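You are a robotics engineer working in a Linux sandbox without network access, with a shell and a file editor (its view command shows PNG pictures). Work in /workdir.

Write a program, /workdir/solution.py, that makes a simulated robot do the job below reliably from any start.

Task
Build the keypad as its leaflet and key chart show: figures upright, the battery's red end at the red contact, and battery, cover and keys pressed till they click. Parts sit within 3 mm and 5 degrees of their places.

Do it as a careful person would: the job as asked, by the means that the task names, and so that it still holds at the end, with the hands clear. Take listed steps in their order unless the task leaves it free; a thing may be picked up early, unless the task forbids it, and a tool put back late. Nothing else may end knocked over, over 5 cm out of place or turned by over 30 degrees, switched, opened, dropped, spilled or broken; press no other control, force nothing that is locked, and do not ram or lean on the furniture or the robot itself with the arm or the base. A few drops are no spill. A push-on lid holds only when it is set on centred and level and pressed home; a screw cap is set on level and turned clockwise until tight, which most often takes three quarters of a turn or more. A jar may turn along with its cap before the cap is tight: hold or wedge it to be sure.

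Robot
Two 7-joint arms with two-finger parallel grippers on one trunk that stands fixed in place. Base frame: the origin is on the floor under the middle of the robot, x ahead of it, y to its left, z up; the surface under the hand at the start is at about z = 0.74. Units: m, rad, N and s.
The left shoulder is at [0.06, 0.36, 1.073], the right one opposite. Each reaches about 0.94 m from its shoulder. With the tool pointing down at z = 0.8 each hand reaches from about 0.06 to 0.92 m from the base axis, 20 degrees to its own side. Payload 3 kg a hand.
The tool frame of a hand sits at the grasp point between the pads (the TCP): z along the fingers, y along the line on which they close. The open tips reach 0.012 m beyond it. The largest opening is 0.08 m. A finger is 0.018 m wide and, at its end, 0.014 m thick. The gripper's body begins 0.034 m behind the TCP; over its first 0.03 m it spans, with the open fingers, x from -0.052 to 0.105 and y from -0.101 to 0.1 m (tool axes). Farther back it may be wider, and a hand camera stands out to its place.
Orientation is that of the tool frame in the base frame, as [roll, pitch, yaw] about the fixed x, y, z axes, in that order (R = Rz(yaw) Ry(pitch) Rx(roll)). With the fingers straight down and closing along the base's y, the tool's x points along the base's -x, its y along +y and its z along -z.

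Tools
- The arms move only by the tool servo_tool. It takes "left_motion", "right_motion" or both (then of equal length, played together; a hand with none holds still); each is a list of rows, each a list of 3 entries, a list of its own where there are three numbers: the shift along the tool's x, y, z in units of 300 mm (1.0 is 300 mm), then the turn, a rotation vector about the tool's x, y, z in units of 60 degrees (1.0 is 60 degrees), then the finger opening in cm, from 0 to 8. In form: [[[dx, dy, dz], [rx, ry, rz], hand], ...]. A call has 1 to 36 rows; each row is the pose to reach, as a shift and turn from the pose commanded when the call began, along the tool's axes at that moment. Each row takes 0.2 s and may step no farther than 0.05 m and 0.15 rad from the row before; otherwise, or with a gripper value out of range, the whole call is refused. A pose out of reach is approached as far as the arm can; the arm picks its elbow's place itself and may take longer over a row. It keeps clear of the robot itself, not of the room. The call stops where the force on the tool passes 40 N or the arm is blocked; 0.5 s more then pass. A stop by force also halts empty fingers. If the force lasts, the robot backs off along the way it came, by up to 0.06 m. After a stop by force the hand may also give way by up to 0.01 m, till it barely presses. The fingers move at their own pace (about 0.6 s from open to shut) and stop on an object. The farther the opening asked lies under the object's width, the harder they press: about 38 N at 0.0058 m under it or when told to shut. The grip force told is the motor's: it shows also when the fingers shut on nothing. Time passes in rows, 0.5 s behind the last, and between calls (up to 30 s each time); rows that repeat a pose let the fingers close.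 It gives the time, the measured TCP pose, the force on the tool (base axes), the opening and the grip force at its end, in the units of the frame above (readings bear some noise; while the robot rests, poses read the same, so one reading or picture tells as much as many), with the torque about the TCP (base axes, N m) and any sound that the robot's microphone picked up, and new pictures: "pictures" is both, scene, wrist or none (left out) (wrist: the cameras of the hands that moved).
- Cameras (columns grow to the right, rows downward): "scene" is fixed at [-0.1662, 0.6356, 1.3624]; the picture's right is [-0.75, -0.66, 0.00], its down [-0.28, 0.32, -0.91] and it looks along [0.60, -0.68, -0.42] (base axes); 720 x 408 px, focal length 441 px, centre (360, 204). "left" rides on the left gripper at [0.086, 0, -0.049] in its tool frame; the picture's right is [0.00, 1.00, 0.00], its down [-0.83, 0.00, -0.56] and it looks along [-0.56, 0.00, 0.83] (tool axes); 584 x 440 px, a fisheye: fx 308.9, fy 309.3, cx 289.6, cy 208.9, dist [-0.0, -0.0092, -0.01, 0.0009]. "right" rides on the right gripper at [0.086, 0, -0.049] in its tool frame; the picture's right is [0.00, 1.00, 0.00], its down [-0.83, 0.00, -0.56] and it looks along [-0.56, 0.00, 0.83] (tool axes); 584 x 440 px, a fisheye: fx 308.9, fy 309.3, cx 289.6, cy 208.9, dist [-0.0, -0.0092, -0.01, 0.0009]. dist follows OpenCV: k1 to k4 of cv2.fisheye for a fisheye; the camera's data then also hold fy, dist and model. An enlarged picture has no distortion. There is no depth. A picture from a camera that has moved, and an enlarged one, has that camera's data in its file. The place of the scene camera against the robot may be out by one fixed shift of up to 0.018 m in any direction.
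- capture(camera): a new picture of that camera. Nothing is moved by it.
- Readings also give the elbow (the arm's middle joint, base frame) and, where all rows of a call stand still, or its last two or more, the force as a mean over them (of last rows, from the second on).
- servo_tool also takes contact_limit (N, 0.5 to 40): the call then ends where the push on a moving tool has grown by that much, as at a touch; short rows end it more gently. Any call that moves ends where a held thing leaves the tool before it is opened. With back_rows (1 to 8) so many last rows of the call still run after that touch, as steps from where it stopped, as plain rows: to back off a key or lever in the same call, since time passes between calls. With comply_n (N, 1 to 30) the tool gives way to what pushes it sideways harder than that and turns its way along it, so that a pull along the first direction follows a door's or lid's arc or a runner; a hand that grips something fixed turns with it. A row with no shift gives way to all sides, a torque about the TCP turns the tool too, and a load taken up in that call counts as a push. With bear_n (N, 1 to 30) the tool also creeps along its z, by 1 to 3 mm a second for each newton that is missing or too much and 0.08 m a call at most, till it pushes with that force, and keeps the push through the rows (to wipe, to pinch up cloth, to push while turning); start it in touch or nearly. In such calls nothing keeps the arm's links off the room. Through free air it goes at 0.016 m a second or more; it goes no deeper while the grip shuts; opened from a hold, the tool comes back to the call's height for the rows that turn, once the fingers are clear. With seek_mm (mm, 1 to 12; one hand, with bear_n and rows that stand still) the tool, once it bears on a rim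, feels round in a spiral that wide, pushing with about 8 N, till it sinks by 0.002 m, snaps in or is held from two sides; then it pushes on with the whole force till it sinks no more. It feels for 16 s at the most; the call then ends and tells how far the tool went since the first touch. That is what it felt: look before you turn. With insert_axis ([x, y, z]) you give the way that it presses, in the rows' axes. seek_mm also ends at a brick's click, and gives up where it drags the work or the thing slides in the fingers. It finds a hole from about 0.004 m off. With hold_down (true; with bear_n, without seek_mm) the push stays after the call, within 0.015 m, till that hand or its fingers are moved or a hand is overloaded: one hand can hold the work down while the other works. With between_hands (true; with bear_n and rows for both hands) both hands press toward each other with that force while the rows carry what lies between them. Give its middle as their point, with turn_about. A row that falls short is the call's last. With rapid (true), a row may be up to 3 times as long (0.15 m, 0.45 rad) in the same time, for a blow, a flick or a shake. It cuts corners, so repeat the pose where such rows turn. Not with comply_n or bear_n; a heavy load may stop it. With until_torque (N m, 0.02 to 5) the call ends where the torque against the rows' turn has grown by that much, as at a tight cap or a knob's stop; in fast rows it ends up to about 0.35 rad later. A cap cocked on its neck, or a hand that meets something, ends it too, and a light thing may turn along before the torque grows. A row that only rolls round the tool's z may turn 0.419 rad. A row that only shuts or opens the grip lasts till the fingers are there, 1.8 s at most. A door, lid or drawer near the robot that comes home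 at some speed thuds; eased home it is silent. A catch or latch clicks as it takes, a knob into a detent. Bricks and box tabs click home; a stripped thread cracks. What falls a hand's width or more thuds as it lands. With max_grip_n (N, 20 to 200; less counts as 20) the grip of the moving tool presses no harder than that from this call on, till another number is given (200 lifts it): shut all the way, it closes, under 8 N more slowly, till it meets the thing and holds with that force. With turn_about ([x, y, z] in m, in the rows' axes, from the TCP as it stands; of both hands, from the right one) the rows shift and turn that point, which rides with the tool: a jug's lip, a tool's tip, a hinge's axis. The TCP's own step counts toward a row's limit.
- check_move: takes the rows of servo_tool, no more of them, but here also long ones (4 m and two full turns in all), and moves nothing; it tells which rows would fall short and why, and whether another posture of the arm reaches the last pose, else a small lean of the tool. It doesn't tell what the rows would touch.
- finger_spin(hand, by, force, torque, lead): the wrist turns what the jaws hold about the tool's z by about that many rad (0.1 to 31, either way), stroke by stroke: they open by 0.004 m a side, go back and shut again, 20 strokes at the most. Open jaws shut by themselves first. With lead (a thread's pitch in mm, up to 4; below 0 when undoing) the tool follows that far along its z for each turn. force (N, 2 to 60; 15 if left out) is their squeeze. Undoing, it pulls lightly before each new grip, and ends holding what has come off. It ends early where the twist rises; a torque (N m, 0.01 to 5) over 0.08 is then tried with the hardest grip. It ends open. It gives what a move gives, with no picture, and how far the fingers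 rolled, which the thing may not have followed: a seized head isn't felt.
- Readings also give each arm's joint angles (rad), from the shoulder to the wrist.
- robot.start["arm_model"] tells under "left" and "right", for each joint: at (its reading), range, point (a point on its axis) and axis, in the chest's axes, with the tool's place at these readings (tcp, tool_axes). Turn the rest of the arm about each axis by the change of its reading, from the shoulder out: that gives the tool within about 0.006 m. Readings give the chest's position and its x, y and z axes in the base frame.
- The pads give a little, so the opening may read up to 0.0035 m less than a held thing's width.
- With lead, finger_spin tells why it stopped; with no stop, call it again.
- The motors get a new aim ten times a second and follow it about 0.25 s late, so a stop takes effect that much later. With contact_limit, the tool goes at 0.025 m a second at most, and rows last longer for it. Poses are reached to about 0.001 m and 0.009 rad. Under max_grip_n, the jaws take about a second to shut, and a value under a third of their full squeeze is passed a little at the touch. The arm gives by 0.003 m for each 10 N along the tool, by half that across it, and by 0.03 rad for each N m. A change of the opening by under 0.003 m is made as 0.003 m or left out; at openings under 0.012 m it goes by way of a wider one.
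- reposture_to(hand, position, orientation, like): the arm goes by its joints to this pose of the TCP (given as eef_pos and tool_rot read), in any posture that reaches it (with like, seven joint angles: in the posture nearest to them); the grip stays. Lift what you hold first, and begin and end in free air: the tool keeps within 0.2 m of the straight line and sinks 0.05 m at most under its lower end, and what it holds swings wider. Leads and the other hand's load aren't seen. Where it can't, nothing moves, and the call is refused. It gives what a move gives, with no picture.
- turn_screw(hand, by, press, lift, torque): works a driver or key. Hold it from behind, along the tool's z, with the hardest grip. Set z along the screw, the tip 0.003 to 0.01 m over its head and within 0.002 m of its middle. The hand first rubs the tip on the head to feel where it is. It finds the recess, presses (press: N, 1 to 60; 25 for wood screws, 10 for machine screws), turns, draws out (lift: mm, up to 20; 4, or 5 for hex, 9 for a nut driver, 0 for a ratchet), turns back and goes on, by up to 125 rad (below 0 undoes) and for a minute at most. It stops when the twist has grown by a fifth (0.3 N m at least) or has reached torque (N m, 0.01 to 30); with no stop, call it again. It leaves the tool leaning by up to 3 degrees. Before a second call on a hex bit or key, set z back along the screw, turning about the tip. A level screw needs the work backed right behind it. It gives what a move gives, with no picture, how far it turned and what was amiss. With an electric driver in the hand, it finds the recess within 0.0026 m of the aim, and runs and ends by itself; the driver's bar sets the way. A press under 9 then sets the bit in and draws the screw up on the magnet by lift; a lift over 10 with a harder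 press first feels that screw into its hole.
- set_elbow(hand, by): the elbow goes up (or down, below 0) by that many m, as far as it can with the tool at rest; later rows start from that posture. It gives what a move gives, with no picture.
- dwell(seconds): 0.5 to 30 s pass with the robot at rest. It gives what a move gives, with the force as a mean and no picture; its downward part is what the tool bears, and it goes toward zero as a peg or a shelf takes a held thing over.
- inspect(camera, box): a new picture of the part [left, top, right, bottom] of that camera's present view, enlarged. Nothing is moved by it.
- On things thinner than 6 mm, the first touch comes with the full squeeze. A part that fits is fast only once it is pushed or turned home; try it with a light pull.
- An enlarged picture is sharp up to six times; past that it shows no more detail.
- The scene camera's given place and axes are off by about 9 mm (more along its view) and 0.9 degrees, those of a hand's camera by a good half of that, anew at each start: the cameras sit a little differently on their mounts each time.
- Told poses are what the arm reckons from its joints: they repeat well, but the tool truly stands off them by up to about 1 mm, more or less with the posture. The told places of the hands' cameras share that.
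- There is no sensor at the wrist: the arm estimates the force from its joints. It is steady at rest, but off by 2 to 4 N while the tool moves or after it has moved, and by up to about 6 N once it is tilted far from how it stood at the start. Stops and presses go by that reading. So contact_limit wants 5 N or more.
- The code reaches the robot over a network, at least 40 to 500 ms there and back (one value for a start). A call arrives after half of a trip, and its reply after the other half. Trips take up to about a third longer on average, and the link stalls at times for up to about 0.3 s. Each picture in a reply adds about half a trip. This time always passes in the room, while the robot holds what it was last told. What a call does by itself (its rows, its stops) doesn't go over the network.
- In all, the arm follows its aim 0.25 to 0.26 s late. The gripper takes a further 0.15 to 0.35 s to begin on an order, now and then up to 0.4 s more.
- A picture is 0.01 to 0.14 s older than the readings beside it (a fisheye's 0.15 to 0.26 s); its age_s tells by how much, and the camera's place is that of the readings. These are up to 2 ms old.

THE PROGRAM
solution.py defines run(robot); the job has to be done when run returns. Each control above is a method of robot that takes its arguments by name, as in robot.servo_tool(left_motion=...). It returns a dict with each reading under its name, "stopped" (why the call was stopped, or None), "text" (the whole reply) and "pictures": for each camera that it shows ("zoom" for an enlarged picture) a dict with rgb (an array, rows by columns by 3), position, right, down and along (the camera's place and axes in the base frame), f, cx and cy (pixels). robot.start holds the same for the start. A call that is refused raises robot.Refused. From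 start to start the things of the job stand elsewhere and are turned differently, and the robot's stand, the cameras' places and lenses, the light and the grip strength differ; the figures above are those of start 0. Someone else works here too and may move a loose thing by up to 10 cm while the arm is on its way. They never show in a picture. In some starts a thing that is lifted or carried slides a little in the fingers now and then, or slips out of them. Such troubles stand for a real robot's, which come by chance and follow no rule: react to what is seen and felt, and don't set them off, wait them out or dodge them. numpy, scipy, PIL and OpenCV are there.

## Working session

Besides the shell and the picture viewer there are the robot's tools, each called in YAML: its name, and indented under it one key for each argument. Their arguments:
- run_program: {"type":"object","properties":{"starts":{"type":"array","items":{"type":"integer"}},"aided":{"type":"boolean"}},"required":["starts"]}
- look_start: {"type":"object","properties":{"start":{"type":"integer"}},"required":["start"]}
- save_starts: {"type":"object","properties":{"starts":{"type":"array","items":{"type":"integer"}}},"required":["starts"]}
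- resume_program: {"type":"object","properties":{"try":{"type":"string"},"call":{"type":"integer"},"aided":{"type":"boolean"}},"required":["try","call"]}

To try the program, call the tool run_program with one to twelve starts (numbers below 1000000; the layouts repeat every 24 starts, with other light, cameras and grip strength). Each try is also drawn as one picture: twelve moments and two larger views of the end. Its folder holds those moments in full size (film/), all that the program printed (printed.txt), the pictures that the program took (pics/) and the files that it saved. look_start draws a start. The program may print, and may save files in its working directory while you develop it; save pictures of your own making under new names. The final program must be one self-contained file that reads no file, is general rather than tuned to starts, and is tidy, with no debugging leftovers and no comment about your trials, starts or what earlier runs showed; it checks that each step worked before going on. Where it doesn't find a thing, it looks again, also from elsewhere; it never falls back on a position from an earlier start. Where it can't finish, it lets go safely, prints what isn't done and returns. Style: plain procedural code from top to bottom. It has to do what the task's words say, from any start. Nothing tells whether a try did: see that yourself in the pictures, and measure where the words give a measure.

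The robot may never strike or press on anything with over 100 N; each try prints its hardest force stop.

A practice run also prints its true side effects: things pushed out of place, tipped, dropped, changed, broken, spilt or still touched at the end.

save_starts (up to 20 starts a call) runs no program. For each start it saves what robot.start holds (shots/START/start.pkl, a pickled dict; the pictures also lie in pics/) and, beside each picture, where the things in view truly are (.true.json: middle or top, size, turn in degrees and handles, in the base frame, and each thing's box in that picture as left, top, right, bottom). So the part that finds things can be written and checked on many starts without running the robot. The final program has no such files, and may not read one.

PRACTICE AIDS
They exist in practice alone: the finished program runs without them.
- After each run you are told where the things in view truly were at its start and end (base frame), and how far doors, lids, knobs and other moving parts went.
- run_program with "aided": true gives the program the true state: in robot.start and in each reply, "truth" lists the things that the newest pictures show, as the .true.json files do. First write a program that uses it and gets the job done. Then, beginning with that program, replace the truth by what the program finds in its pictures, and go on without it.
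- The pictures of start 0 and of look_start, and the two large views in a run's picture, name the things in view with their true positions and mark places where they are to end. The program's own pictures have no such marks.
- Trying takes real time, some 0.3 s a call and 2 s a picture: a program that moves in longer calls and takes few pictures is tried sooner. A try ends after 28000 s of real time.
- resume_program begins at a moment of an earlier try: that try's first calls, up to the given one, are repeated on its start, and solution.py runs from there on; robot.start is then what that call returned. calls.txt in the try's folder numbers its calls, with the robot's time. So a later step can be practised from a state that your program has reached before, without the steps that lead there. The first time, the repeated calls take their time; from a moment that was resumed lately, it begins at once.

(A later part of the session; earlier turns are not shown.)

```bash
cd /workdir; wc -l src/p*.py; cat src/p1*.py src/p2*.py
```

```text
  249 src/p1_shapes.py
  277 src/p2_arm.py
  260 src/p3_eye.py
  312 src/p4_survey.py
  154 src/p5_plan.py
  289 src/p6_work.py
 1541 total
"""Builds the keypad in the leaflet's order: board, battery, cover, then the keys row by row.

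Lengths are in mm and angles in rad. A pose is a 4 x 4 matrix, a box is (x0, x1, y0, y1, z0, z1).
A part's own frame has x toward the display, y to the left and z up, as it sits in the keypad.
Parts are found by their colours in wide pictures and measured by fitting their edges in close ones.
"""
from itertools import islice, product

import cv2
import numpy as np
from scipy import ndimage
from scipy.spatial import KDTree
from scipy.spatial.transform import Rotation

inv, norm, PI = np.linalg.inv, np.linalg.norm, np.pi


# ------------------------------------------------------------------------------------- geometry

def shift(x=0, y=0, z=0):
    pose = np.eye(4)
    pose[:3, 3] = x, y, z
    return pose


def turn(x=0, y=0, z=0):
    """The pose that turns by this rotation vector."""
    pose = np.eye(4)
    pose[:3, :3] = cv2.Rodrigues(np.array([x, y, z], float))[0]
    return pose


def turn_of(pose):
    return Rotation.from_matrix(pose[:3, :3]).as_rotvec()


def carry(pose, points):
    return np.asarray(points, float) @ pose[:3, :3].T + pose[:3, 3]


def unit(vectors):
    return vectors / (norm(vectors, axis=-1, keepdims=True) + 1e-12)


def wrap(angle):
    return (angle + PI) % (2 * PI) - PI


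def nudged(pose, step):
    """The pose shifted by step[:3] and turned about its own origin by step[3:], in base axes."""
    moved = turn(*step[3:]) @ pose
    moved[:3, 3] = pose[:3, 3] + step[:3]
    return moved


def offset(pose, other):
    """The step that takes a pose to another."""
    return np.r_[other[:3, 3] - pose[:3, 3], turn_of(other @ inv(pose))]


def near(pose, other, distance, angle):
    step = offset(pose, other)
    return norm(step[:3]) < distance and norm(step[3:]) < angle


def corners(box, margin=0):
    return np.array(list(product(*np.reshape(box, (3, 2)) + (-margin, margin))), float)


def skin(boxes, spacing):
    """Points all over the faces of the boxes."""
    points = []
    for box in boxes:
        low, high = np.reshape(box, (3, 2)).T
        grid = np.array(list(product(*[np.linspace(a, b, int((b - a) / spacing) + 2) for a, b in zip(low, high)])))
        points.append(grid[((grid == low) | (grid == high)).any(axis=1)])
    return np.vstack(points)


def mirrored(boxes):
    """The boxes and their mirror images in y."""
    return [twin for x0, x1, y0, y1, z0, z1 in boxes for twin in ((x0, x1, y0, y1, z0, z1), (x0, x1, -y1, -y0, z0, z1))]


# ---------------------------------------------------------------------------------------- shapes
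# An edge point is a row: place, direction, the normals of its two faces, the radius of its
# rounding, and whether it also shows where both faces are in view (else only as an outline).

def box_edges(box, radius, spacing, foot=False, crease=False):
    core = np.reshape(box, (3, 2)) + (radius, -radius)
    axes, rows = np.eye(3), []
    for a, i, j in product(range(3), (0, 1), (0, 1)):
        b, c = (a + 1) % 3, (a + 2) % 3
        first, second = axes[b] * (2 * i - 1), axes[c] * (2 * j - 1)
        length = core[a, 1] - core[a, 0]
        count = int(length / spacing + 0.6) if foot or (first + second)[2] >= 0 else 0
        for k in range(count):
            place = axes[a] * (core[a, 0] + length * (0.1 + 0.8 * (k + 0.5) / count))
            place += axes[b] * core[b, i] + axes[c] * core[c, j]
            rows.append(np.r_[place, axes[a], first, second, radius, crease])
    return rows


def painted_line(start, end, normal, count):
    start, end = np.array(start, float), np.array(end, float)
    return [np.r_[start + s * (end - start), unit(end - start), normal, normal, 0, 1]
            for s in np.linspace(0.1, 0.9, count)]


def painted_ring(x, y, z, radius, count):
    return [np.r_[x + radius * np.cos(a), y + radius * np.sin(a), z, -np.sin(a), np.cos(a), 0, 0, 0, 1, 0, 0, 1, 0, 1]
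            for a in np.arange(count) * 2 * PI / count]


def shape(boxes, edges, inset, handles=()):
    """A part's boxes and edges. A handle is a box to grip, the axes to close along, the depths of grip and a cost."""
    boxes = np.array(boxes, float)
    bounds = np.c_[boxes[:, ::2].min(axis=0), boxes[:, 1::2].max(axis=0)].ravel()
    return dict(boxes=boxes, cores=boxes + inset * np.array([1, -1] * 3), bounds=bounds, edges=np.array(edges),
                skin=skin(boxes, 6), handles=handles)


def case_shape():
    walls = mirrored([(-86, 86, 48, 52, 0, 36)]) + [(-86, -82, -52, 52, 0, 36), (82, 86, -52, 52, 0, 36)]
    edges = box_edges((-86, 86, -52, 52, 0, 36), 1.7, 8, foot=True)
    for wall in walls:
        inward = -unit(corners(wall).mean(axis=0) * (1, 1, 0))
        edges += [row for row in box_edges(wall, 1.7, 9) if (row[6:9] + row[9:12]) @ (inward + (0, 0, 1)) > 1.9]
    for side, z in ((-1, 15), (1, 27.2)):
        edges += painted_line((-86, -45, z), (-86, 45, z), (-1, 0, 0), 8)
        edges += painted_line((-86, 44.9 * side, 15), (-86, 44.9 * side, 27.2), (-1, 0, 0), 4)
        edges += painted_ring(-62, 34 * side, 10.7, 6, 6) + painted_ring(64, 37 * side, 10.7, 6, 6)
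    return shape([(-86, 86, -52, 52, 0, 11)] + walls, edges, 0.9)


def board_shape():
    plate, display, chip = (-75, 75, -44, 44, 0, 1.6), (46.7, 66.9, -26.9, 26.9, 0, 23), (-35, -25, -12, 12, 0, 4.5)
    contacts = mirrored([(3.1, 18.9, 25.6, 30, 0, 15.6)])
    clips = mirrored([(0.8, 3.6, 16.2, 22, 0, 13.1), (18.5, 21.3, 16.2, 22, 0, 13.1)])
    edges = box_edges(plate, 0.3, 8, foot=True) + box_edges(display, 0.4, 6, crease=True) + box_edges(chip, 0.3, 7)
    for box in contacts + clips:
        edges += box_edges(box, 0.45, 4.5)
    for k in range(9):
        edges += painted_ring(-46.8, 26.5 - 6.02 * k, 1.6, 1.76, 4)
    for x, y in ((-63.2, 34), (-63.2, -34), (62.8, -37)):
        edges += painted_ring(x, y, 1.6, 2.9, 6)
    handles = [(display, 'y', (13, 9), 0), (display, 'x', (13, 9), 0.3), ((3.1, 18.9, -30, 30, 0, 15.6), 'y', (6, 4.5), 0.8)]
    return shape([plate, display, chip] + contacts + clips, edges, 0.3, handles)


def battery_shape():
    """The red end points along -y."""
    edges = box_edges((-6.9, 6.9, -28.5, 30, -6.9, 6.9), 6.9, 3, foot=True)
    for angle in np.arange(16) * PI / 8:
        out, along = np.array([np.cos(angle), 0, np.sin(angle)]), np.array([-np.sin(angle), 0, np.cos(angle)])
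        edges.append(np.r_[6.9 * out + (0, -9, 0), along, out, out, 0, 1])
        edges.append(np.r_[6.1 * out + (0, -22.7, 0), along, out, 0, -1, 0, 0.8, 0])
        edges.append(np.r_[6.1 * out + (0, 24.2, 0), along, out, 0, 1, 0, 0.8, 0])
    body = (-7, 7, -25, 25, -7, 7)
    handles = [((-7, 7, y - 1, y + 1, -7, 7), 'x', (11.5, 10), abs(y) / 10) for y in (0, 5, -5, 14, -14)]
    return shape([body], edges, 2.3, handles + [(body, 'y', (11.5, 10), 0.5)])


def cover_shape():
    plate, window = (-85.6, 85.6, -51.8, 51.8, 6.1, 9), (46.1, 70.1, -28.9, 28.9, 8, 21.6)
    stems = [(x - 4.14, x + 4.14, y - 4.14, y + 4.14, 8, 20) for x, y in product(ROWS, COLUMNS)]
    edges = box_edges(plate, 1.3, 9, foot=True) + box_edges(window, 0.9, 9)
    for stem in stems:
        edges += box_edges(stem, 1.3, 3)
    handles = [((x - 4, x + 4, -31.1, 31.1, 8, 20), 'y', (8,), abs(x) / 80) for x in ROWS]
    handles += [((x - 35.1, x + 4.1, y - 4, y + 4, 8, 20), 'x', (8,), 0.3 + abs(x - 15) / 80 + abs(y) / 30)
                for x, y in product(ROWS[:3], COLUMNS)]
    handles += [(window, 'xy', (10.5,), 0.8)]
    return shape([plate, window, (-81, 81, -47, 47, 0, 8)] + stems, edges, 0.65, handles)


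def key_shape():
    box = (-9, 9, -10, 10, -7.37, 7.37)
    return shape([box], box_edges(box, 0.3, 2.2, foot=True, crease=True), 0.3, [(box, 'xyz', (5.5, 4.5, 9, 12, 3.5), 0)])


ROWS, COLUMNS = (24, -7, -38, -69), (27, 0, -27)
KEYS = tuple('7894561230C=')
PARTS = ('board', 'battery', 'cover') + KEYS
BIG = ('case', 'board', 'cover')
SHAPES = dict(case=case_shape(), board=board_shape(), battery=battery_shape(), cover=cover_shape(), key=key_shape())
KEY_SURFACE = skin(SHAPES['key']['boxes'], 0.7)

# The edges by which a carried part is measured. The cover's dark rim is lost against the open case, so its stems serve.
MARKS = {name: form['edges'] for name, form in SHAPES.items()}
MARKS['cover'] = MARKS['cover'][(MARKS['cover'][:, 2] > 17.5) & (MARKS['cover'][:, 0] < 40)]

# What each part sits on, and its pose there when it is home.
SEATS = dict(board=('case', shift(1.2, 0, 11)), battery=('board', shift(11, 0, 10)), cover=('case', shift(0, 0, 30)))
SEATS.update({key: ('cover', shift(x, y, 18.4)) for key, (x, y) in zip(KEYS, product(ROWS, COLUMNS))})

# The keys' figures, each as 24 rows of 16 dots that lie 0.65 mm apart.
FIGURES = {
    '7': '0000000000001ff81ff800380030007000e000e001c001c0038003800380070007000700000000000000000000000000',
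    '8': '00000000000007e00ff01c781c381c381c700fe007e01e701c383c381c381c381ff00fe0000000000000000000000000',
    '9': '00000000000007e00ff01e701c381c381c381c381e780ff807b8003800381e700ff007e00000000000003ffc3ffc0000',
    '4': '00000000000000f001f001f003f0077006700e701c70187038703ffc3ffc007000700070000000000000000000000000',
    '5': '0000000000001ff01ff01c001c001c001cc01ff01ff81c380038003808381c381ff00fe0018000000000000000000000',
    '6': '00000000000003e00ff00e701c301c001c001ff01ff01c381c381c381c381e380ff007e00000000000003ffc3ffc0000',
    '1': '00000000000001c007c00fc00dc001c001c001c001c001c001c001c001c001c01ffc1ffc000000000000000000000000',
    '2': '00000000000007e00ff01e781c380038007800f001e003c007800f001e001c001ff81ff8000000000000000000000000',
    '3': '00000000000007e00ff01e781c380038007003e003e001f0003800381c381e780ff007e0000000000000000000000000',
    '0': '00000000000007e00ff00e701c381c381c381c381c381c381c381c381c380e700ff007e0000000000000000000000000',
    'C': '00000000000003e00ff81ffc3c1e380c700070007000700070007800380e3c1e1ffc0ff8008000000000000000000000',
    '=': '00000000000000000000000000003ff83ff800000000000000003ff83ff8000000000000000000000000000000000000',
}

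# The hand in the tool frame. A finger's y counts from its pad's face.
DOWN = np.diag([-1.0, 1, -1, 1])
TIP = 12.4
FINGER = [(-9, 9, 0, 14.4, -4.4, TIP), (-10.5, 10.5, 2, 19, -9, -4.4), (-10.5, 10.5, 5, 23, -15, -9),
          (-10.5, 10.5, 8, 26, -34, -15)]
PALM = [(-17, 17, -103, 103, -48, -34), (-23, 23, -103, 103, -64, -48), (-33, 33, -103, 103, -110, -64),
        (-52, -23, -16, 16, -85, -45), (23, 112, -15, 15, -85, -57), (73, 93, -15, 15, -57, -44)]
WRIST = [(-55, 55, -55, 55, -260, -110)]
FINGER_SKIN, WRIST_SKIN, FOREARM_SKIN = skin(FINGER, 3.5), skin(WRIST, 25), skin([(-40, 400, -85, 85, -70, 70)], 25)
PALM_SKIN = np.vstack([skin(PALM, 9), skin(PALM[::3], 3), WRIST_SKIN])


def kind(name):
    return name if name in SHAPES else 'key'


def bottom(name, pose):
    return carry(pose, SHAPES[kind(name)]['skin'])[:, 2].min()


def hand_boxes(opening):
    return np.array(mirrored(np.add(FINGER, np.array([0, 0, 1, 1, 0, 0]) * opening / 2)) + PALM + WRIST)


def hand_skin(opening):
    finger = FINGER_SKIN + (0, opening / 2, 0)
    return np.vstack([finger, finger * (1, -1, 1), PALM_SKIN])


def finger_shape(opening):
    """The lines on the fingers that their own camera sees."""
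    edges = []
    for side in (1, -1):
        for y0, z0, y1, z1, count in ((9.35, -5, 9.35, 8.5, 8), (14.3, -5, 14.3, 7.5, 6), (2, 9.6, 12, 9.6, 10)):
            start, end = (9, side * (opening / 2 + y0), z0), (9, side * (opening / 2 + y1), z1)
            edges += painted_line(start, end, (1, 0, 0), count)
    return shape([(-1, 1, -1, 1, -40, -38)], edges, 0)


# ------------------------------------------------------------------------------ what is known now

HANDS = ('left', 'right')
SIDE = dict(left=1, right=-1)
OTHER = dict(left='right', right='left')
MAP = (300, -750, 1000, 1500)   # the plan of the bench: its corner (x, y) and its size
TALLEST = 55                    # no loose thing stands higher over the mat, so only lower moves need to feel their way

link = {}       # the robot, its newest readings and the state of the work
jaws = {}       # the opening that each hand was told
mount = {}      # each hand camera's pose in its tool frame
tint = {}       # the mat's colour as each hand camera shows it
bench = {}      # the mat's height and outline, and what stands on and around it
where = {}      # the pose of every part that lies somewhere
held = {}       # for a hand that carries a part: its name and the tool's pose in its frame
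built = []      # the parts that are home
clicked = set()  # the parts that were heard to click


class Trouble(Exception):
    """A step did not go as planned."""


def call(control, **arguments):
    try:
        reply = getattr(link['robot'], control)(**arguments)
    except link['robot'].Refused as refusal:
        raise Trouble(f'{control} was refused: {refusal}') from refusal
    if any(line.startswith('heard') and ('snap' in line or 'click' in line) for line in reply['text'].splitlines()):
        clicked.add(link['fitting'])
    if 'left_eef_pos' in reply:
        link['readings'] = reply
    return reply


def tool(hand):
    pose = shift(*1000 * np.array(link['readings'][hand + '_eef_pos']))
    pose[:3, :3] = Rotation.from_euler('xyz', link['readings'][hand + '_tool_rot']).as_matrix()
    return pose


def opening(hand):
    return 1000 * link['readings'][hand + '_opening']


def lying():
    """The poses of all parts, those in a hand included."""
    return {**where, **{name: tool(hand) @ inv(grip) for hand, (name, grip) in held.items()}}


def seat(name):
    base, pose = SEATS[name]
    return where[base] @ pose


def on_seat(name, height):
    """Whether a part lies square over its seat, no higher than this."""
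    points = corners(SHAPES[kind(name)]['bounds']) * (1, 1, 0)
    off = carry(where[name], points) - carry(seat(name), points)
    return norm(off[:, :2], axis=1).max() < 2.5 and off[:, 2].max() < height


def within(name, pose, places, margin):
    """Which places of the plan lie in the outline of a part in this pose, widened by the margin."""
    return (abs((places - pose[:2, 3]) @ pose[:2, :2]) < SHAPES[kind(name)]['bounds'][1:4:2] + margin).all(axis=-1)


def fallen(name, pose):
    """The pose in which a part comes to rest on the mat when it is let go like this, and the angle that it tips by."""
    axis = abs(pose[2, :3]).argmax() if kind(name) == 'key' else 2
    up = pose[:3, axis] * (np.sign(pose[2, axis]) if kind(name) == 'key' else 1)
    angle = np.arccos(np.clip(up[2], -1, 1))
    pose = nudged(pose, np.r_[0, 0, 0, angle * unit(np.cross(up, (0, 0, 1)))])
    return shift(z=bench['level'] - bottom(name, pose)) @ pose, angle


def note_pose(name, pose):
    """Keeps a part's new pose; what is built moves with the case and the cover."""
    if name in built and name in where and name != 'board':
        step = pose @ inv(where[name])
        where.update({member: step @ where[member] for member in built})
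    where[name] = pose


# ----------------------------------------------------------------------------------- moving a hand

def reaching(hand, pose):
    """The way from the shoulder to the wrist, and the arm's stretch."""
    wrist = pose[:3, 3] - 207 * pose[:3, 2] - link['chest'] - (60, 360 * SIDE[hand], 0)
    along = wrist @ pose[:3, 2]
    return wrist, np.hypot(along, norm(wrist - along * pose[:3, 2]) - 88)


def yaw_of(hand, pose):
    """The tool's yaw, counted within the wrist's range, and how far that is from mid-range."""
    wrist = reaching(hand, pose)[0]
    middle = np.arctan2(wrist[1], wrist[0]) - SIDE[hand] * PI / 4
    twist = wrap(np.arctan2(-pose[1, 0] - pose[0, 1], pose[1, 1] - pose[0, 0]) - middle)
    return middle + twist, twist


def strain(hand, pose):
    """The cost of holding a pose with the elbow up; infinite where the arm cannot."""
    wrist, stretch = reaching(hand, pose)
    if stretch > 716:
        return np.inf
    pitch = np.arctan2(-wrist[2], norm(wrist[:2]) - 88) + np.arccos((stretch + 47500 / stretch) / 786) + 0.21
    ahead = unit(wrist[:2])
    sideways = ahead[0] * pose[1, 2] - ahead[1] * pose[0, 2]
    bend = np.arctan2(-pose[2, 2], ahead @ pose[:2, 2]) - pitch
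    twist = abs(yaw_of(hand, pose)[1]) + 0.5 * abs(sideways)
    if twist > 2.8:
        return np.inf
    return max(0, stretch - 695) / 40 + max(0, twist - 2.2) + max(0, 0.4 - bend) * (1 + 4 * abs(sideways))


def sweep(hand, poses, step):
    """Poses along straight lines through the given ones, the wrist turning within its range."""
    path = []
    for start, end in zip(poses, poses[1:]):
        ends = []
        for pose in (start, end):
            yaw = yaw_of(hand, pose)[0]
            ends.append(np.r_[pose[:3, 3], turn_of(turn(z=-yaw) @ pose @ DOWN), yaw])
        change = ends[1] - ends[0]
        count = int(max(norm(change[:3]) / step, (norm(change[3:6]) + abs(change[6])) / 0.13)) + 1
        for k in range(1, count + 1):
            now = ends[0] + change * k / count
            path.append(shift(*now[:3]) @ turn(z=now[6]) @ turn(*now[3:6]) @ DOWN)
    return path


def move(hand, *poses, step=42, rest=0, **options):
    """Moves through the poses. Tells whether the hand got there."""
    path = sweep(hand, [tool(hand), *poses], step)
    path += path[-1:] * rest
    for first in range(0, len(path), 22):
        steps = [inv(tool(hand)) @ pose for pose in path[first:first + 22]]
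        rows = [[(s[:3, 3] / 300).tolist(), (turn_of(s) * 3 / PI).tolist(), float(jaws[hand]) / 10] for s in steps]
        stopped = call('servo_tool', **{hand + '_motion': rows}, **options)['stopped']
        if hand in held and (opening(hand) < 9 or 'left the tool' in (stopped or '')):
            raise Trouble(f'{held.pop(hand)[0]} slipped out of the {hand} hand')
        if stopped or not near(tool(hand), path[first + len(rows) - 1], 6, 0.03):
            return False
    return True


def feel(hand, pose, force=10, step=5):
    """A slow move that ends at a touch. Tells whether the hand got there untouched."""
    return move(hand, pose, step=step, contact_limit=force)


def settle(hand, pose):
    """Makes up for what a move has left over."""
    for _ in range(3):
        if not near(tool(hand), pose, 0.4, 0.008):
            move(hand, pose, step=8, rest=1)


def set_jaws(hand, width):
    jaws[hand] = width
    call('servo_tool', **{hand + '_motion': [[[0, 0, 0], [0, 0, 0], float(width) / 10]]}, max_grip_n=30)


def cells(points):
    """The rows and columns of points in the plan of the bench."""
    index = np.clip(np.rint(points[..., :2] - MAP[:2]).astype(int), 0, np.array(MAP[2:]) - 1)
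    return index[..., 0], index[..., 1]


def disc(radius):
    return cv2.getStructuringElement(cv2.MORPH_ELLIPSE, (2 * int(radius) + 1,) * 2)


def relief(margin, parts, low=np.inf):
    """The heights of the bench with these parts, widened by the margin. Beside the mat it may be as deep as low."""
    heights = np.full(MAP[2:], min(bench['level'], low), np.float32)
    things = [bench['mat'], *bench['rests'], *[(pose, SHAPES[name]['boxes']) for name, pose in parts.items() if name in SHAPES]]
    outlines = [carry(pose, corners(box)) for pose, boxes in things for box in boxes]
    for points in sorted(outlines, key=lambda points: points[:, 2].max()):
        cv2.fillConvexPoly(heights, cv2.convexHull(np.int32(np.c_[cells(points)[::-1]])), points[:, 2].max())
    for points in [carry(pose, KEY_SURFACE) for name, pose in parts.items() if name not in SHAPES]:
        np.maximum.at(heights, cells(points), np.float32(points[:, 2]))
    return cv2.dilate(np.maximum(heights, bench['clutter']), disc(margin))


def airspace(hand, margin):
    """The heights above which this hand may move fast."""
    others = {name: pose for name, pose in lying().items() if hand not in held or name != held[hand][0]}
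    return np.maximum(relief(margin, others), bench['level'] + TALLEST)


def headroom(pose, points, heights):
    """How far the points could sink from this pose before they touch."""
    points = carry(pose, points)
    return (points[:, 2] - heights[cells(points)]).min()


def bulk(hand):
    """Points all over the hand and its load, in the tool frame."""
    if hand not in held:
        return np.vstack([hand_skin(opening(hand)), hand_skin(jaws[hand])])
    name, grip = held[hand]
    return np.vstack([hand_skin(opening(hand)), carry(inv(grip), SHAPES[kind(name)]['skin'])])


def arm_points(hand, pose):
    """Points all over the hand, its load and its forearm, with the tool in this pose and the elbow up."""
    wrist, way = carry(pose, (0, 0, -207)), reaching(hand, pose)[0]
    to_elbow = (0, 0, np.sqrt(max(0, 327 ** 2 - (0.42 * norm(way)) ** 2))) - 0.58 * way
    forearm = shift(*wrist) @ turn(z=np.arctan2(to_elbow[1], to_elbow[0])) @ turn(y=-np.arcsin(unit(to_elbow)[2]))
    return np.vstack([carry(pose, bulk(hand)[::7]), carry(pose, WRIST_SKIN), carry(forearm, FOREARM_SKIN)])


def crowding(hand, poses):
    """In how many of these poses the arm comes close to the other one."""
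    other = KDTree(arm_points(OTHER[hand], tool(OTHER[hand])))
    return sum(other.query(arm_points(hand, pose), distance_upper_bound=40)[0].min() < np.inf for pose in poses)


def hover(hand, pose):
    """The pose raised into free air."""
    return shift(z=max(0, 10 - headroom(pose, bulk(hand), airspace(hand, 9)))) @ pose


def lift(hand):
    """Raises the hand straight up into free air."""
    for _ in range(4):
        goal = hover(hand, tool(hand))
        if near(tool(hand), goal, 4, 1):
            return
        move(hand, goal, step=12)
    raise Trouble(f'the {hand} hand could not rise')


def at_height(pose, z):
    return shift(z=max(0, z - pose[2, 3])) @ pose


def raise_elbow(hand):
    """Sets the elbow upright again, since it drifts sideways as the wrist turns to and fro."""
    across = unit(np.cross((0, 0, 1), reaching(hand, tool(hand))[0]))
    if abs((1000 * np.array(link['readings'][hand + '_elbow']) - carry(tool(hand), (0, 0, -207))) @ across) > 80:
        call('set_elbow', hand=hand, by=0.3)


def travel(hand, goal, slack=6):
    """Goes to a pose by the lowest clear way: straight, or up, across and down, if need be by way of the bench's front."""
    lift(hand)
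    start, points, heights = tool(hand), bulk(hand), airspace(hand, 9)
    ways = []
    for detour, rise in product((False, True), (0, 10, 20, 40, 60, 90, 130, 180, 250)):
        level = min(start[2, 3], goal[2, 3]) + rise
        way = [at_height(start, level), at_height(goal, level)]
        if detour:
            way[1:1] = [nudged(end, np.r_[600 - end[0, 3], 150 * SIDE[hand] - end[1, 3], 0, 0, 0, 0]) for end in way]
        path = sweep(hand, way, 12)
        room = min(headroom(pose, points, heights) for pose in way[:1] + path)
        if room > 0 and max(reaching(hand, pose)[1] for pose in path) < 720:
            ways.append((crowding(hand, sweep(hand, [start, *way, goal], 25)), -min(room, 5), way))
            if ways[-1][:2] == (0, -5):
                break
    if not ways:
        raise Trouble(f'no clear way for the {hand} hand')
    move(hand, *min(ways, key=lambda option: option[:2])[2], goal, step=28 if hand in held else 42, rest=2)
    arrived = near(tool(hand), goal, slack, slack / 200)
    raise_elbow(hand)
    if not arrived:
        raise Trouble(f'the {hand} hand did not get where it was sent')


def park(hand):
    home = shift(430, 440 * SIDE[hand], 1060) @ DOWN
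    if not near(tool(hand), home, 30, 4):
        travel(hand, home, 30)
```

```bash
cd /workdir; cat src/p3*.py
```

```text
# ---------------------------------------------------------------------------------------- seeing

# How far a fit may stray from its guess: in x, y and z, and in turn about them.
KNOWN = np.array([20, 20, 1.5, 0.02, 0.02, 0.5])
LOOSE = np.array([20, 20, 8, 0.3, 0.3, 0.5])
SEATED = np.array([0.5, 0.5, 4, 0.01, 0.01, 0.03])
IN_HAND = np.array([0.3, 0.6, 0.5, 0.02, 0.03, 0.02])     # along the tool's axes

# The share of its edges that a fit must find, and the share that ends the search for a better one, lying and in a hand.
SURE = dict(case=0.5, board=0.45, battery=0.35, cover=0.45, key=0.5)
CLEAR = dict(case=0.82, board=0.7, battery=0.7, cover=0.66, key=0.8)
FIRM = dict(board=0.67, battery=0.6, cover=0.85, key=0.58)


def camera(view):
    return view['tool'] @ mount[view['hand']]


def pixels(view, points):
    """Where points given in the camera's frame lie in the picture."""
    return view['f'] * points[..., :2] / np.maximum(points[..., 2:], 1) + view['centre']


def sample(image, places):
    places = places.astype(np.float32)
    return cv2.remap(image, places[..., 0], places[..., 1], cv2.INTER_LINEAR, borderMode=cv2.BORDER_REPLICATE)


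def zoom(hand, points):
    """An enlarged picture of these points from the hand's camera."""
    lens = link['lens'][hand]
    seen = carry(inv(tool(hand) @ mount[hand]), points)
    places = lens['f'] * np.arctan2(norm(seen[:, :2], axis=1), seen[:, 2])[:, None] * unit(seen[:, :2])
    size = np.array(lens['rgb'].shape[1::-1]) - 1
    places = np.clip(places + (lens['cx'], lens['cy']), 0, size)
    half = np.clip(np.ptp(places, axis=0).max(), 90, size.min() - 10) / 2
    middle = np.clip((places.min(axis=0) + places.max(axis=0)) / 2, half, size - half)
    picture = call('inspect', camera=hand, box=[int(v) for v in (*middle - half, *middle + half)])['pictures']['zoom']
    return dict(hand=hand, tool=tool(hand), opening=opening(hand), rgb=picture['rgb'], f=picture['f'], blurred={},
                centre=np.array([picture['cx'], picture['cy']]) - 0.5,
                hands=[(tool(h), hand_boxes(opening(h))[:-4 if h == hand else None]) for h in HANDS])


def blurred(view, level):
    if level not in view['blurred']:
        view['blurred'][level] = cv2.GaussianBlur(np.sqrt(view['rgb'] / np.float32(255)), (0, 0), 0.8 * 2 ** level)
    return view['blurred'][level]


def solids(things):
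    """Pairs of a pose and its boxes, as arrays with a row for each box."""
    return (np.concatenate([np.tile(inv(pose), (len(boxes), 1, 1)) for pose, boxes in things]),
            np.concatenate([boxes for _, boxes in things]))


def blocked(points, eye, screens):
    """For each box and point, whether the box hides the point from the eye."""
    frames, boxes = screens
    start = points @ frames[:, :3, :3].transpose(0, 2, 1) + frames[:, None, :3, 3]
    way = (frames[:, :3, :3] @ eye + frames[:, :3, 3])[:, None] - start + 1e-9
    first, second = (boxes[:, None, ::2] - start) / way, (boxes[:, None, 1::2] - start) / way
    enter, leave = np.minimum(first, second).max(axis=2), np.maximum(first, second).min(axis=2)
    return (leave > np.maximum(enter, 0)) & (enter < 1)


def screens_for(view, points, names):
    """The boxes of the hands and of the other parts that stand between the camera and these points."""
    others = [(pose, SHAPES[kind(name)]['cores'] + (name in KEYS) * np.array([-1, 1] * 3))
              for name, pose in lying().items() if name not in names]
    frames, boxes = solids(view['hands'] + others)
    matter = blocked(points, camera(view)[:3, 3], (frames, boxes)).any(axis=1)
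    return frames[matter], boxes[matter]


def trace(view, form, pose, reach, screens=None):
    """Seeks the shape's visible edges in the picture, up to reach from where this pose puts them.

    Gives the edge points, for each the normal of the plane through the camera in which it was found, and its weight.
    """
    lens = camera(view)
    edges, eye = form['edges'], carry(inv(pose), lens[:3, 3])
    toward = unit(eye - edges[:, :3])
    a, b = (toward * edges[:, 6:9]).sum(axis=1), (toward * edges[:, 9:12]).sum(axis=1)
    shows = (a * b < 0) | (np.minimum(a, b) > 0.15) & (edges[:, 13] > 0)
    edges, a, b = edges[shows], a[shows, None], b[shows, None]
    outward = np.where(a * b < 0, abs(b) * edges[:, 6:9] + abs(a) * edges[:, 9:12], edges[:, 6:9] + edges[:, 9:12])
    points = edges[:, :3] + edges[:, 12:13] * unit(outward)
    relative = inv(lens) @ pose
    seen = carry(relative, points)
    places = pixels(view, seen)
    shows = (seen[:, 2] > 20) & (places.min(axis=1) > 4) & (places < np.array(view['rgb'].shape[1::-1]) - 5).all(axis=1)
    shows &= ~blocked(points, eye, (np.eye(4)[None], form['cores'])).any(axis=0)
    if screens is not None:
        shows &= ~blocked(carry(pose, points), lens[:3, 3], screens).any(axis=0)
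    if not shows.any():
        return np.zeros((0, 3)), np.zeros((0, 3)), np.zeros(0)
    points, seen, places = points[shows], seen[shows], places[shows]
    along = unit(pixels(view, seen + 0.1 * edges[shows, 3:6] @ relative[:3, :3].T) - places)
    across = along[:, ::-1] * (1, -1)
    pitch = max(0.4, reach * view['f'] / np.median(seen[:, 2]) / 8)
    steps = np.arange(-10, 11)
    line = places[:, None] + pitch * steps[:, None] * across[:, None]
    image = blurred(view, int(np.clip(np.log2(pitch) + 0.5, 0, 3)))
    profile = sum(sample(image, line + k * max(1.5, pitch) * along[:, None]) for k in (-1, 0, 1)) / 3
    slope = norm(profile[:, 2:] - profile[:, :-2], axis=2) / min(1, pitch)
    peaks = slope[:, 1:-1] * (slope[:, 1:-1] >= np.maximum(slope[:, :-2], slope[:, 2:]))
    best = (peaks * np.exp(-(steps[2:-2] / 8) ** 2)).argmax(axis=1)
    before, top, after = (slope[np.arange(len(best)), best + k] for k in range(3))
    fine = np.clip(0.5 * (before - after) / np.minimum(before - 2 * top + after, -1e-9), -0.5, 0.5)
    found = places + (pitch * (steps[best + 2] + fine))[:, None] * across
    planes = unit(np.c_[across, -((found - view['centre']) * across).sum(axis=1) / view['f']])
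    return points, planes, np.clip(peaks[np.arange(len(best)), best] / 0.045 - 0.15, 0, 1)


def pulls(view, pose, traced):
    """How far each traced point is off, and how that changes with a step of the part and of the camera."""
    points, planes, weights = traced
    lens = camera(view)
    seen, normals = carry(inv(lens) @ pose, points), planes @ lens[:3, :3].T
    by_part = np.c_[normals, np.cross(points @ pose[:3, :3].T, normals)]
    return (seen * planes).sum(axis=1), weights, by_part, -np.c_[planes, np.cross(seen, planes)]


def correction(errors, weights, slopes, scale, stiffness, strayed):
    """One robust least-squares step, held back toward the first guess."""
    weighted = slopes.T * weights / (1 + (errors / scale) ** 2) / (2 * scale) ** 2
    return -np.linalg.solve(weighted @ slopes + stiffness, weighted @ errors + stiffness @ strayed)


def fit(views, form, guess, pose, reaches, stiffness, screens):
    """Draws the pose onto the edges in the views. Gives it with the share of its edges that were found there."""
    grain = max(0.22, 0.6 * min(norm(camera(view)[:3, 3] - guess[:3, 3]) / view['f'] for view in views))
    for reach in reaches:
        traced = [trace(view, form, pose, reach * grain, screen) for view, screen in zip(views, screens)]
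        for share in (0.5, 0.25, 0.2):
            rows = [pulls(view, pose, edges) for view, edges in zip(views, traced)]
            errors, weights, slopes, _ = (np.concatenate(column) for column in zip(*rows))
            step = correction(errors, weights, slopes, share * reach * grain, stiffness, offset(guess, pose))
            pose, errors = nudged(pose, step), errors + slopes @ step
    return pose, (weights * np.exp(-(errors / (grain * max(1, reach / 4))) ** 2)).sum() / max(len(errors), 20)


def best_fit(views, form, guesses, slack, names, axes=np.eye(4), reach=20):
    """The best pose of a shape from several guesses. The slack is given along the axes; names are the parts it stands for."""
    frame = np.kron(np.eye(2), axes[:3, :3])
    stiffness = frame @ np.diag(slack ** -2.0) @ frame.T
    around = carry(guesses[0], np.vstack([form['skin'][::3], 1.5 * form['skin'][::3]]))
    screens = [screens_for(view, around, names) for view in views]
    rough = [(*fit(views, form, guess, guess, (reach, reach * 0.6, min(reach, 7)), stiffness, screens), guess) for guess in guesses]
    rough.sort(key=lambda result: -result[1])
    fine = [fit(views, form, guess, pose, (5, 4, 3, 3), stiffness, screens) for pose, _, guess in rough[:4]]
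    return max(fine, key=lambda result: result[1])


def scattered(pose, spread, yaws=(0,), rings=1):
    """Guesses around a pose, the pose itself first."""
    steps = spread * np.array(sorted(range(-rings, rings + 1), key=abs))
    return [nudged(pose, np.array([x, y, 0, 0, 0, yaw])) for yaw, x, y in product(yaws, steps, steps)]


def with_riders(name):
    """The shape of a part together with the small parts that are home on it, and the names of them all."""
    riders = [rider for rider in built if rider not in BIG and SEATS[rider][0] == name]
    form = dict(SHAPES[kind(name)])
    for rider in riders:
        place, other = SEATS[rider][1][:3, 3], SHAPES[kind(rider)]
        form['edges'] = np.vstack([form['edges'], other['edges'][::2] + np.r_[place, np.zeros(11)]])
        form['cores'] = np.vstack([form['cores'], other['cores'] + np.repeat(place, 2)])
    return form, [name] + riders


def outline(name, margin=6):
    return carry(lying()[name], corners(SHAPES[kind(name)]['bounds'], margin))


def measure(view, name, slack, guesses=None):
    """Fits a lying part anew, seeking more widely if it is not clearly at the guesses. Tells whether it was there."""
    (form, names), fits = with_riders(name), []
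    for starts, reach in ((guesses or [where[name]], 7), (guesses or scattered(where[name], 3), 18)):
        if not fits or fits[0][1] < CLEAR[kind(name)]:
            fits.append(best_fit([view], form, starts, slack, names, reach=reach))
    pose, score = max(fits, key=lambda result: result[1])
    if score > SURE[kind(name)]:
        note_pose(name, pose)
    return score > SURE[kind(name)]


def viewpoints(hands, target, distance, yaw, lean, names):
    """Hands and poses from which their cameras see the target (a point or many), the nearest to what is asked first."""
    things = [(pose, SHAPES[kind(name)]['cores']) for name, pose in lying().items() if name not in names]
    screens = solids(things + [(tool(hand), hand_boxes(opening(hand))) for hand in held] + [bench['mat']])
    points, options = target if target.ndim > 1 else target + corners((-9, 9, -9, 9, 2, 8)), []
    target = np.atleast_2d(target).mean(axis=0)
    for hand in hands:
        wanted = yaw_of(hand, tool(hand))[0] if yaw is None else yaw
        change = 0.4 * (tool(hand)[0, 3] < tool(OTHER[hand])[0, 3])
        for swing, tip, back in product(np.arange(-12, 12) * PI / 12, (0, 0.2, -0.2, 0.4, -0.4), (1, 1.2, 1.45)):
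            facing = turn(z=wanted + swing) @ turn(y=-lean - tip) @ DOWN
            pose = shift(*target - carry(facing @ mount[hand], back * distance * unit(np.array([0, -0.15, 1])))) @ facing
            cost = abs(swing) * (0.3 if yaw is None else 1) + 1.5 * (abs(tip) + back) + 2 * strain(hand, pose) + change
            if cost < np.inf and names:
                cost += 4 * blocked(points, (pose @ mount[hand])[:3, 3], screens).any(axis=0).mean()
            options.append((cost, hand, pose))
    return [(hand, pose) for cost, hand, pose in sorted(options, key=lambda option: option[0]) if cost < np.inf]


def look_from(hands, target, distance, yaw=None, lean=0, names=()):
    """Takes one of the hands to a viewpoint onto the named parts, with the other out of the way. Tells which hand."""
    heights = np.maximum(relief(20, lying()), bench['level'] + TALLEST)
    for hand, pose in viewpoints(hands, target, distance, yaw, lean, names):
        if headroom(pose, hand_skin(80), heights) > 10 and not (OTHER[hand] in held and crowding(hand, [pose])):
            if OTHER[hand] not in held:
                park(OTHER[hand])
            travel(hand, pose, 50)
            return hand
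    raise Trouble('no place to look from')


def calibrate(hand, name):
    """Finds how the hand's camera really sits, from views all round a part and from the fingers in them."""
    form, first, views, traced = SHAPES[name], mount[hand], [], []
    fingers = corners((-9, 9, -45, 45, -5, 12))
    for yaw, lean, width in ((0, 0.2, 80), (0.8, -0.3, 30), (0, -0.35, 55), (-0.9, 0.15, 80), (-2, -0.1, 20)):
        jaws[hand] = width
        look_from([hand], where[name][:3, 3], 215, SIDE[hand] * yaw, lean)
        view = zoom(hand, np.vstack([outline(name, 0), carry(tool(hand), fingers)]))
        guesses = scattered(where[name], 5, (0,) if views else (0, PI), 2)
        pose, score = best_fit([view], form, guesses, LOOSE * (1, 1, 1, 0.1, 0.1, 1), [name], reach=16)
        if score < SURE[name]:
            raise Trouble(f'the {name} is not where it was seen')
        where[name] = where[name] if views else pose
        views.append(view)
        traced.append(trace(view, form, pose, 1, screens_for(view, carry(pose, form['skin']), [name])))
        for scale in (8, 4, 2, 1, 0.5, 0.3):
            adjust_mount(hand, name, first, views, traced, [], scale)
    for reach in (2.5, 1.5, 1, 0.8):
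        tips = [trace(view, finger_shape(view['opening']), view['tool'], reach) for view in views]
        for _ in range(3):
            misfit = adjust_mount(hand, name, first, views, traced, tips, reach / 3)
    if misfit > 0.5:
        mount[hand] = first
        raise Trouble(f'the views of the {name} do not agree')
    link['calibrated'].append(hand)


def adjust_mount(hand, name, first, views, traced, tips, scale):
    """One joint step for the camera's mount and the part's pose. Gives the misfit of the worst view."""
    rows = [pulls(view, where[name], edges) for view, edges in zip(views, traced)]
    for view, edges in zip(views, tips):
        errors, weights, by_part, by_camera = pulls(view, view['tool'], edges)
        rows.append((errors, 4 * weights, 0 * by_part, by_camera))
    errors, weights, by_part, by_camera = (np.concatenate(column) for column in zip(*rows))
    strayed = np.r_[np.zeros(6), offset(np.eye(4), inv(first) @ mount[hand])]
    stiffness = np.diag(np.array([50, 50, 50, 1, 1, 1, 2, 2, 2, 0.01, 0.01, 0.01]) ** -2.0)
    step = correction(errors, weights, np.c_[by_part, by_camera], scale, stiffness, strayed)
    where[name] = nudged(where[name], step[:6])
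    mount[hand] = mount[hand] @ nudged(np.eye(4), step[6:])
    return max(np.median(abs(row[0])) for row in rows[:len(views)])
```

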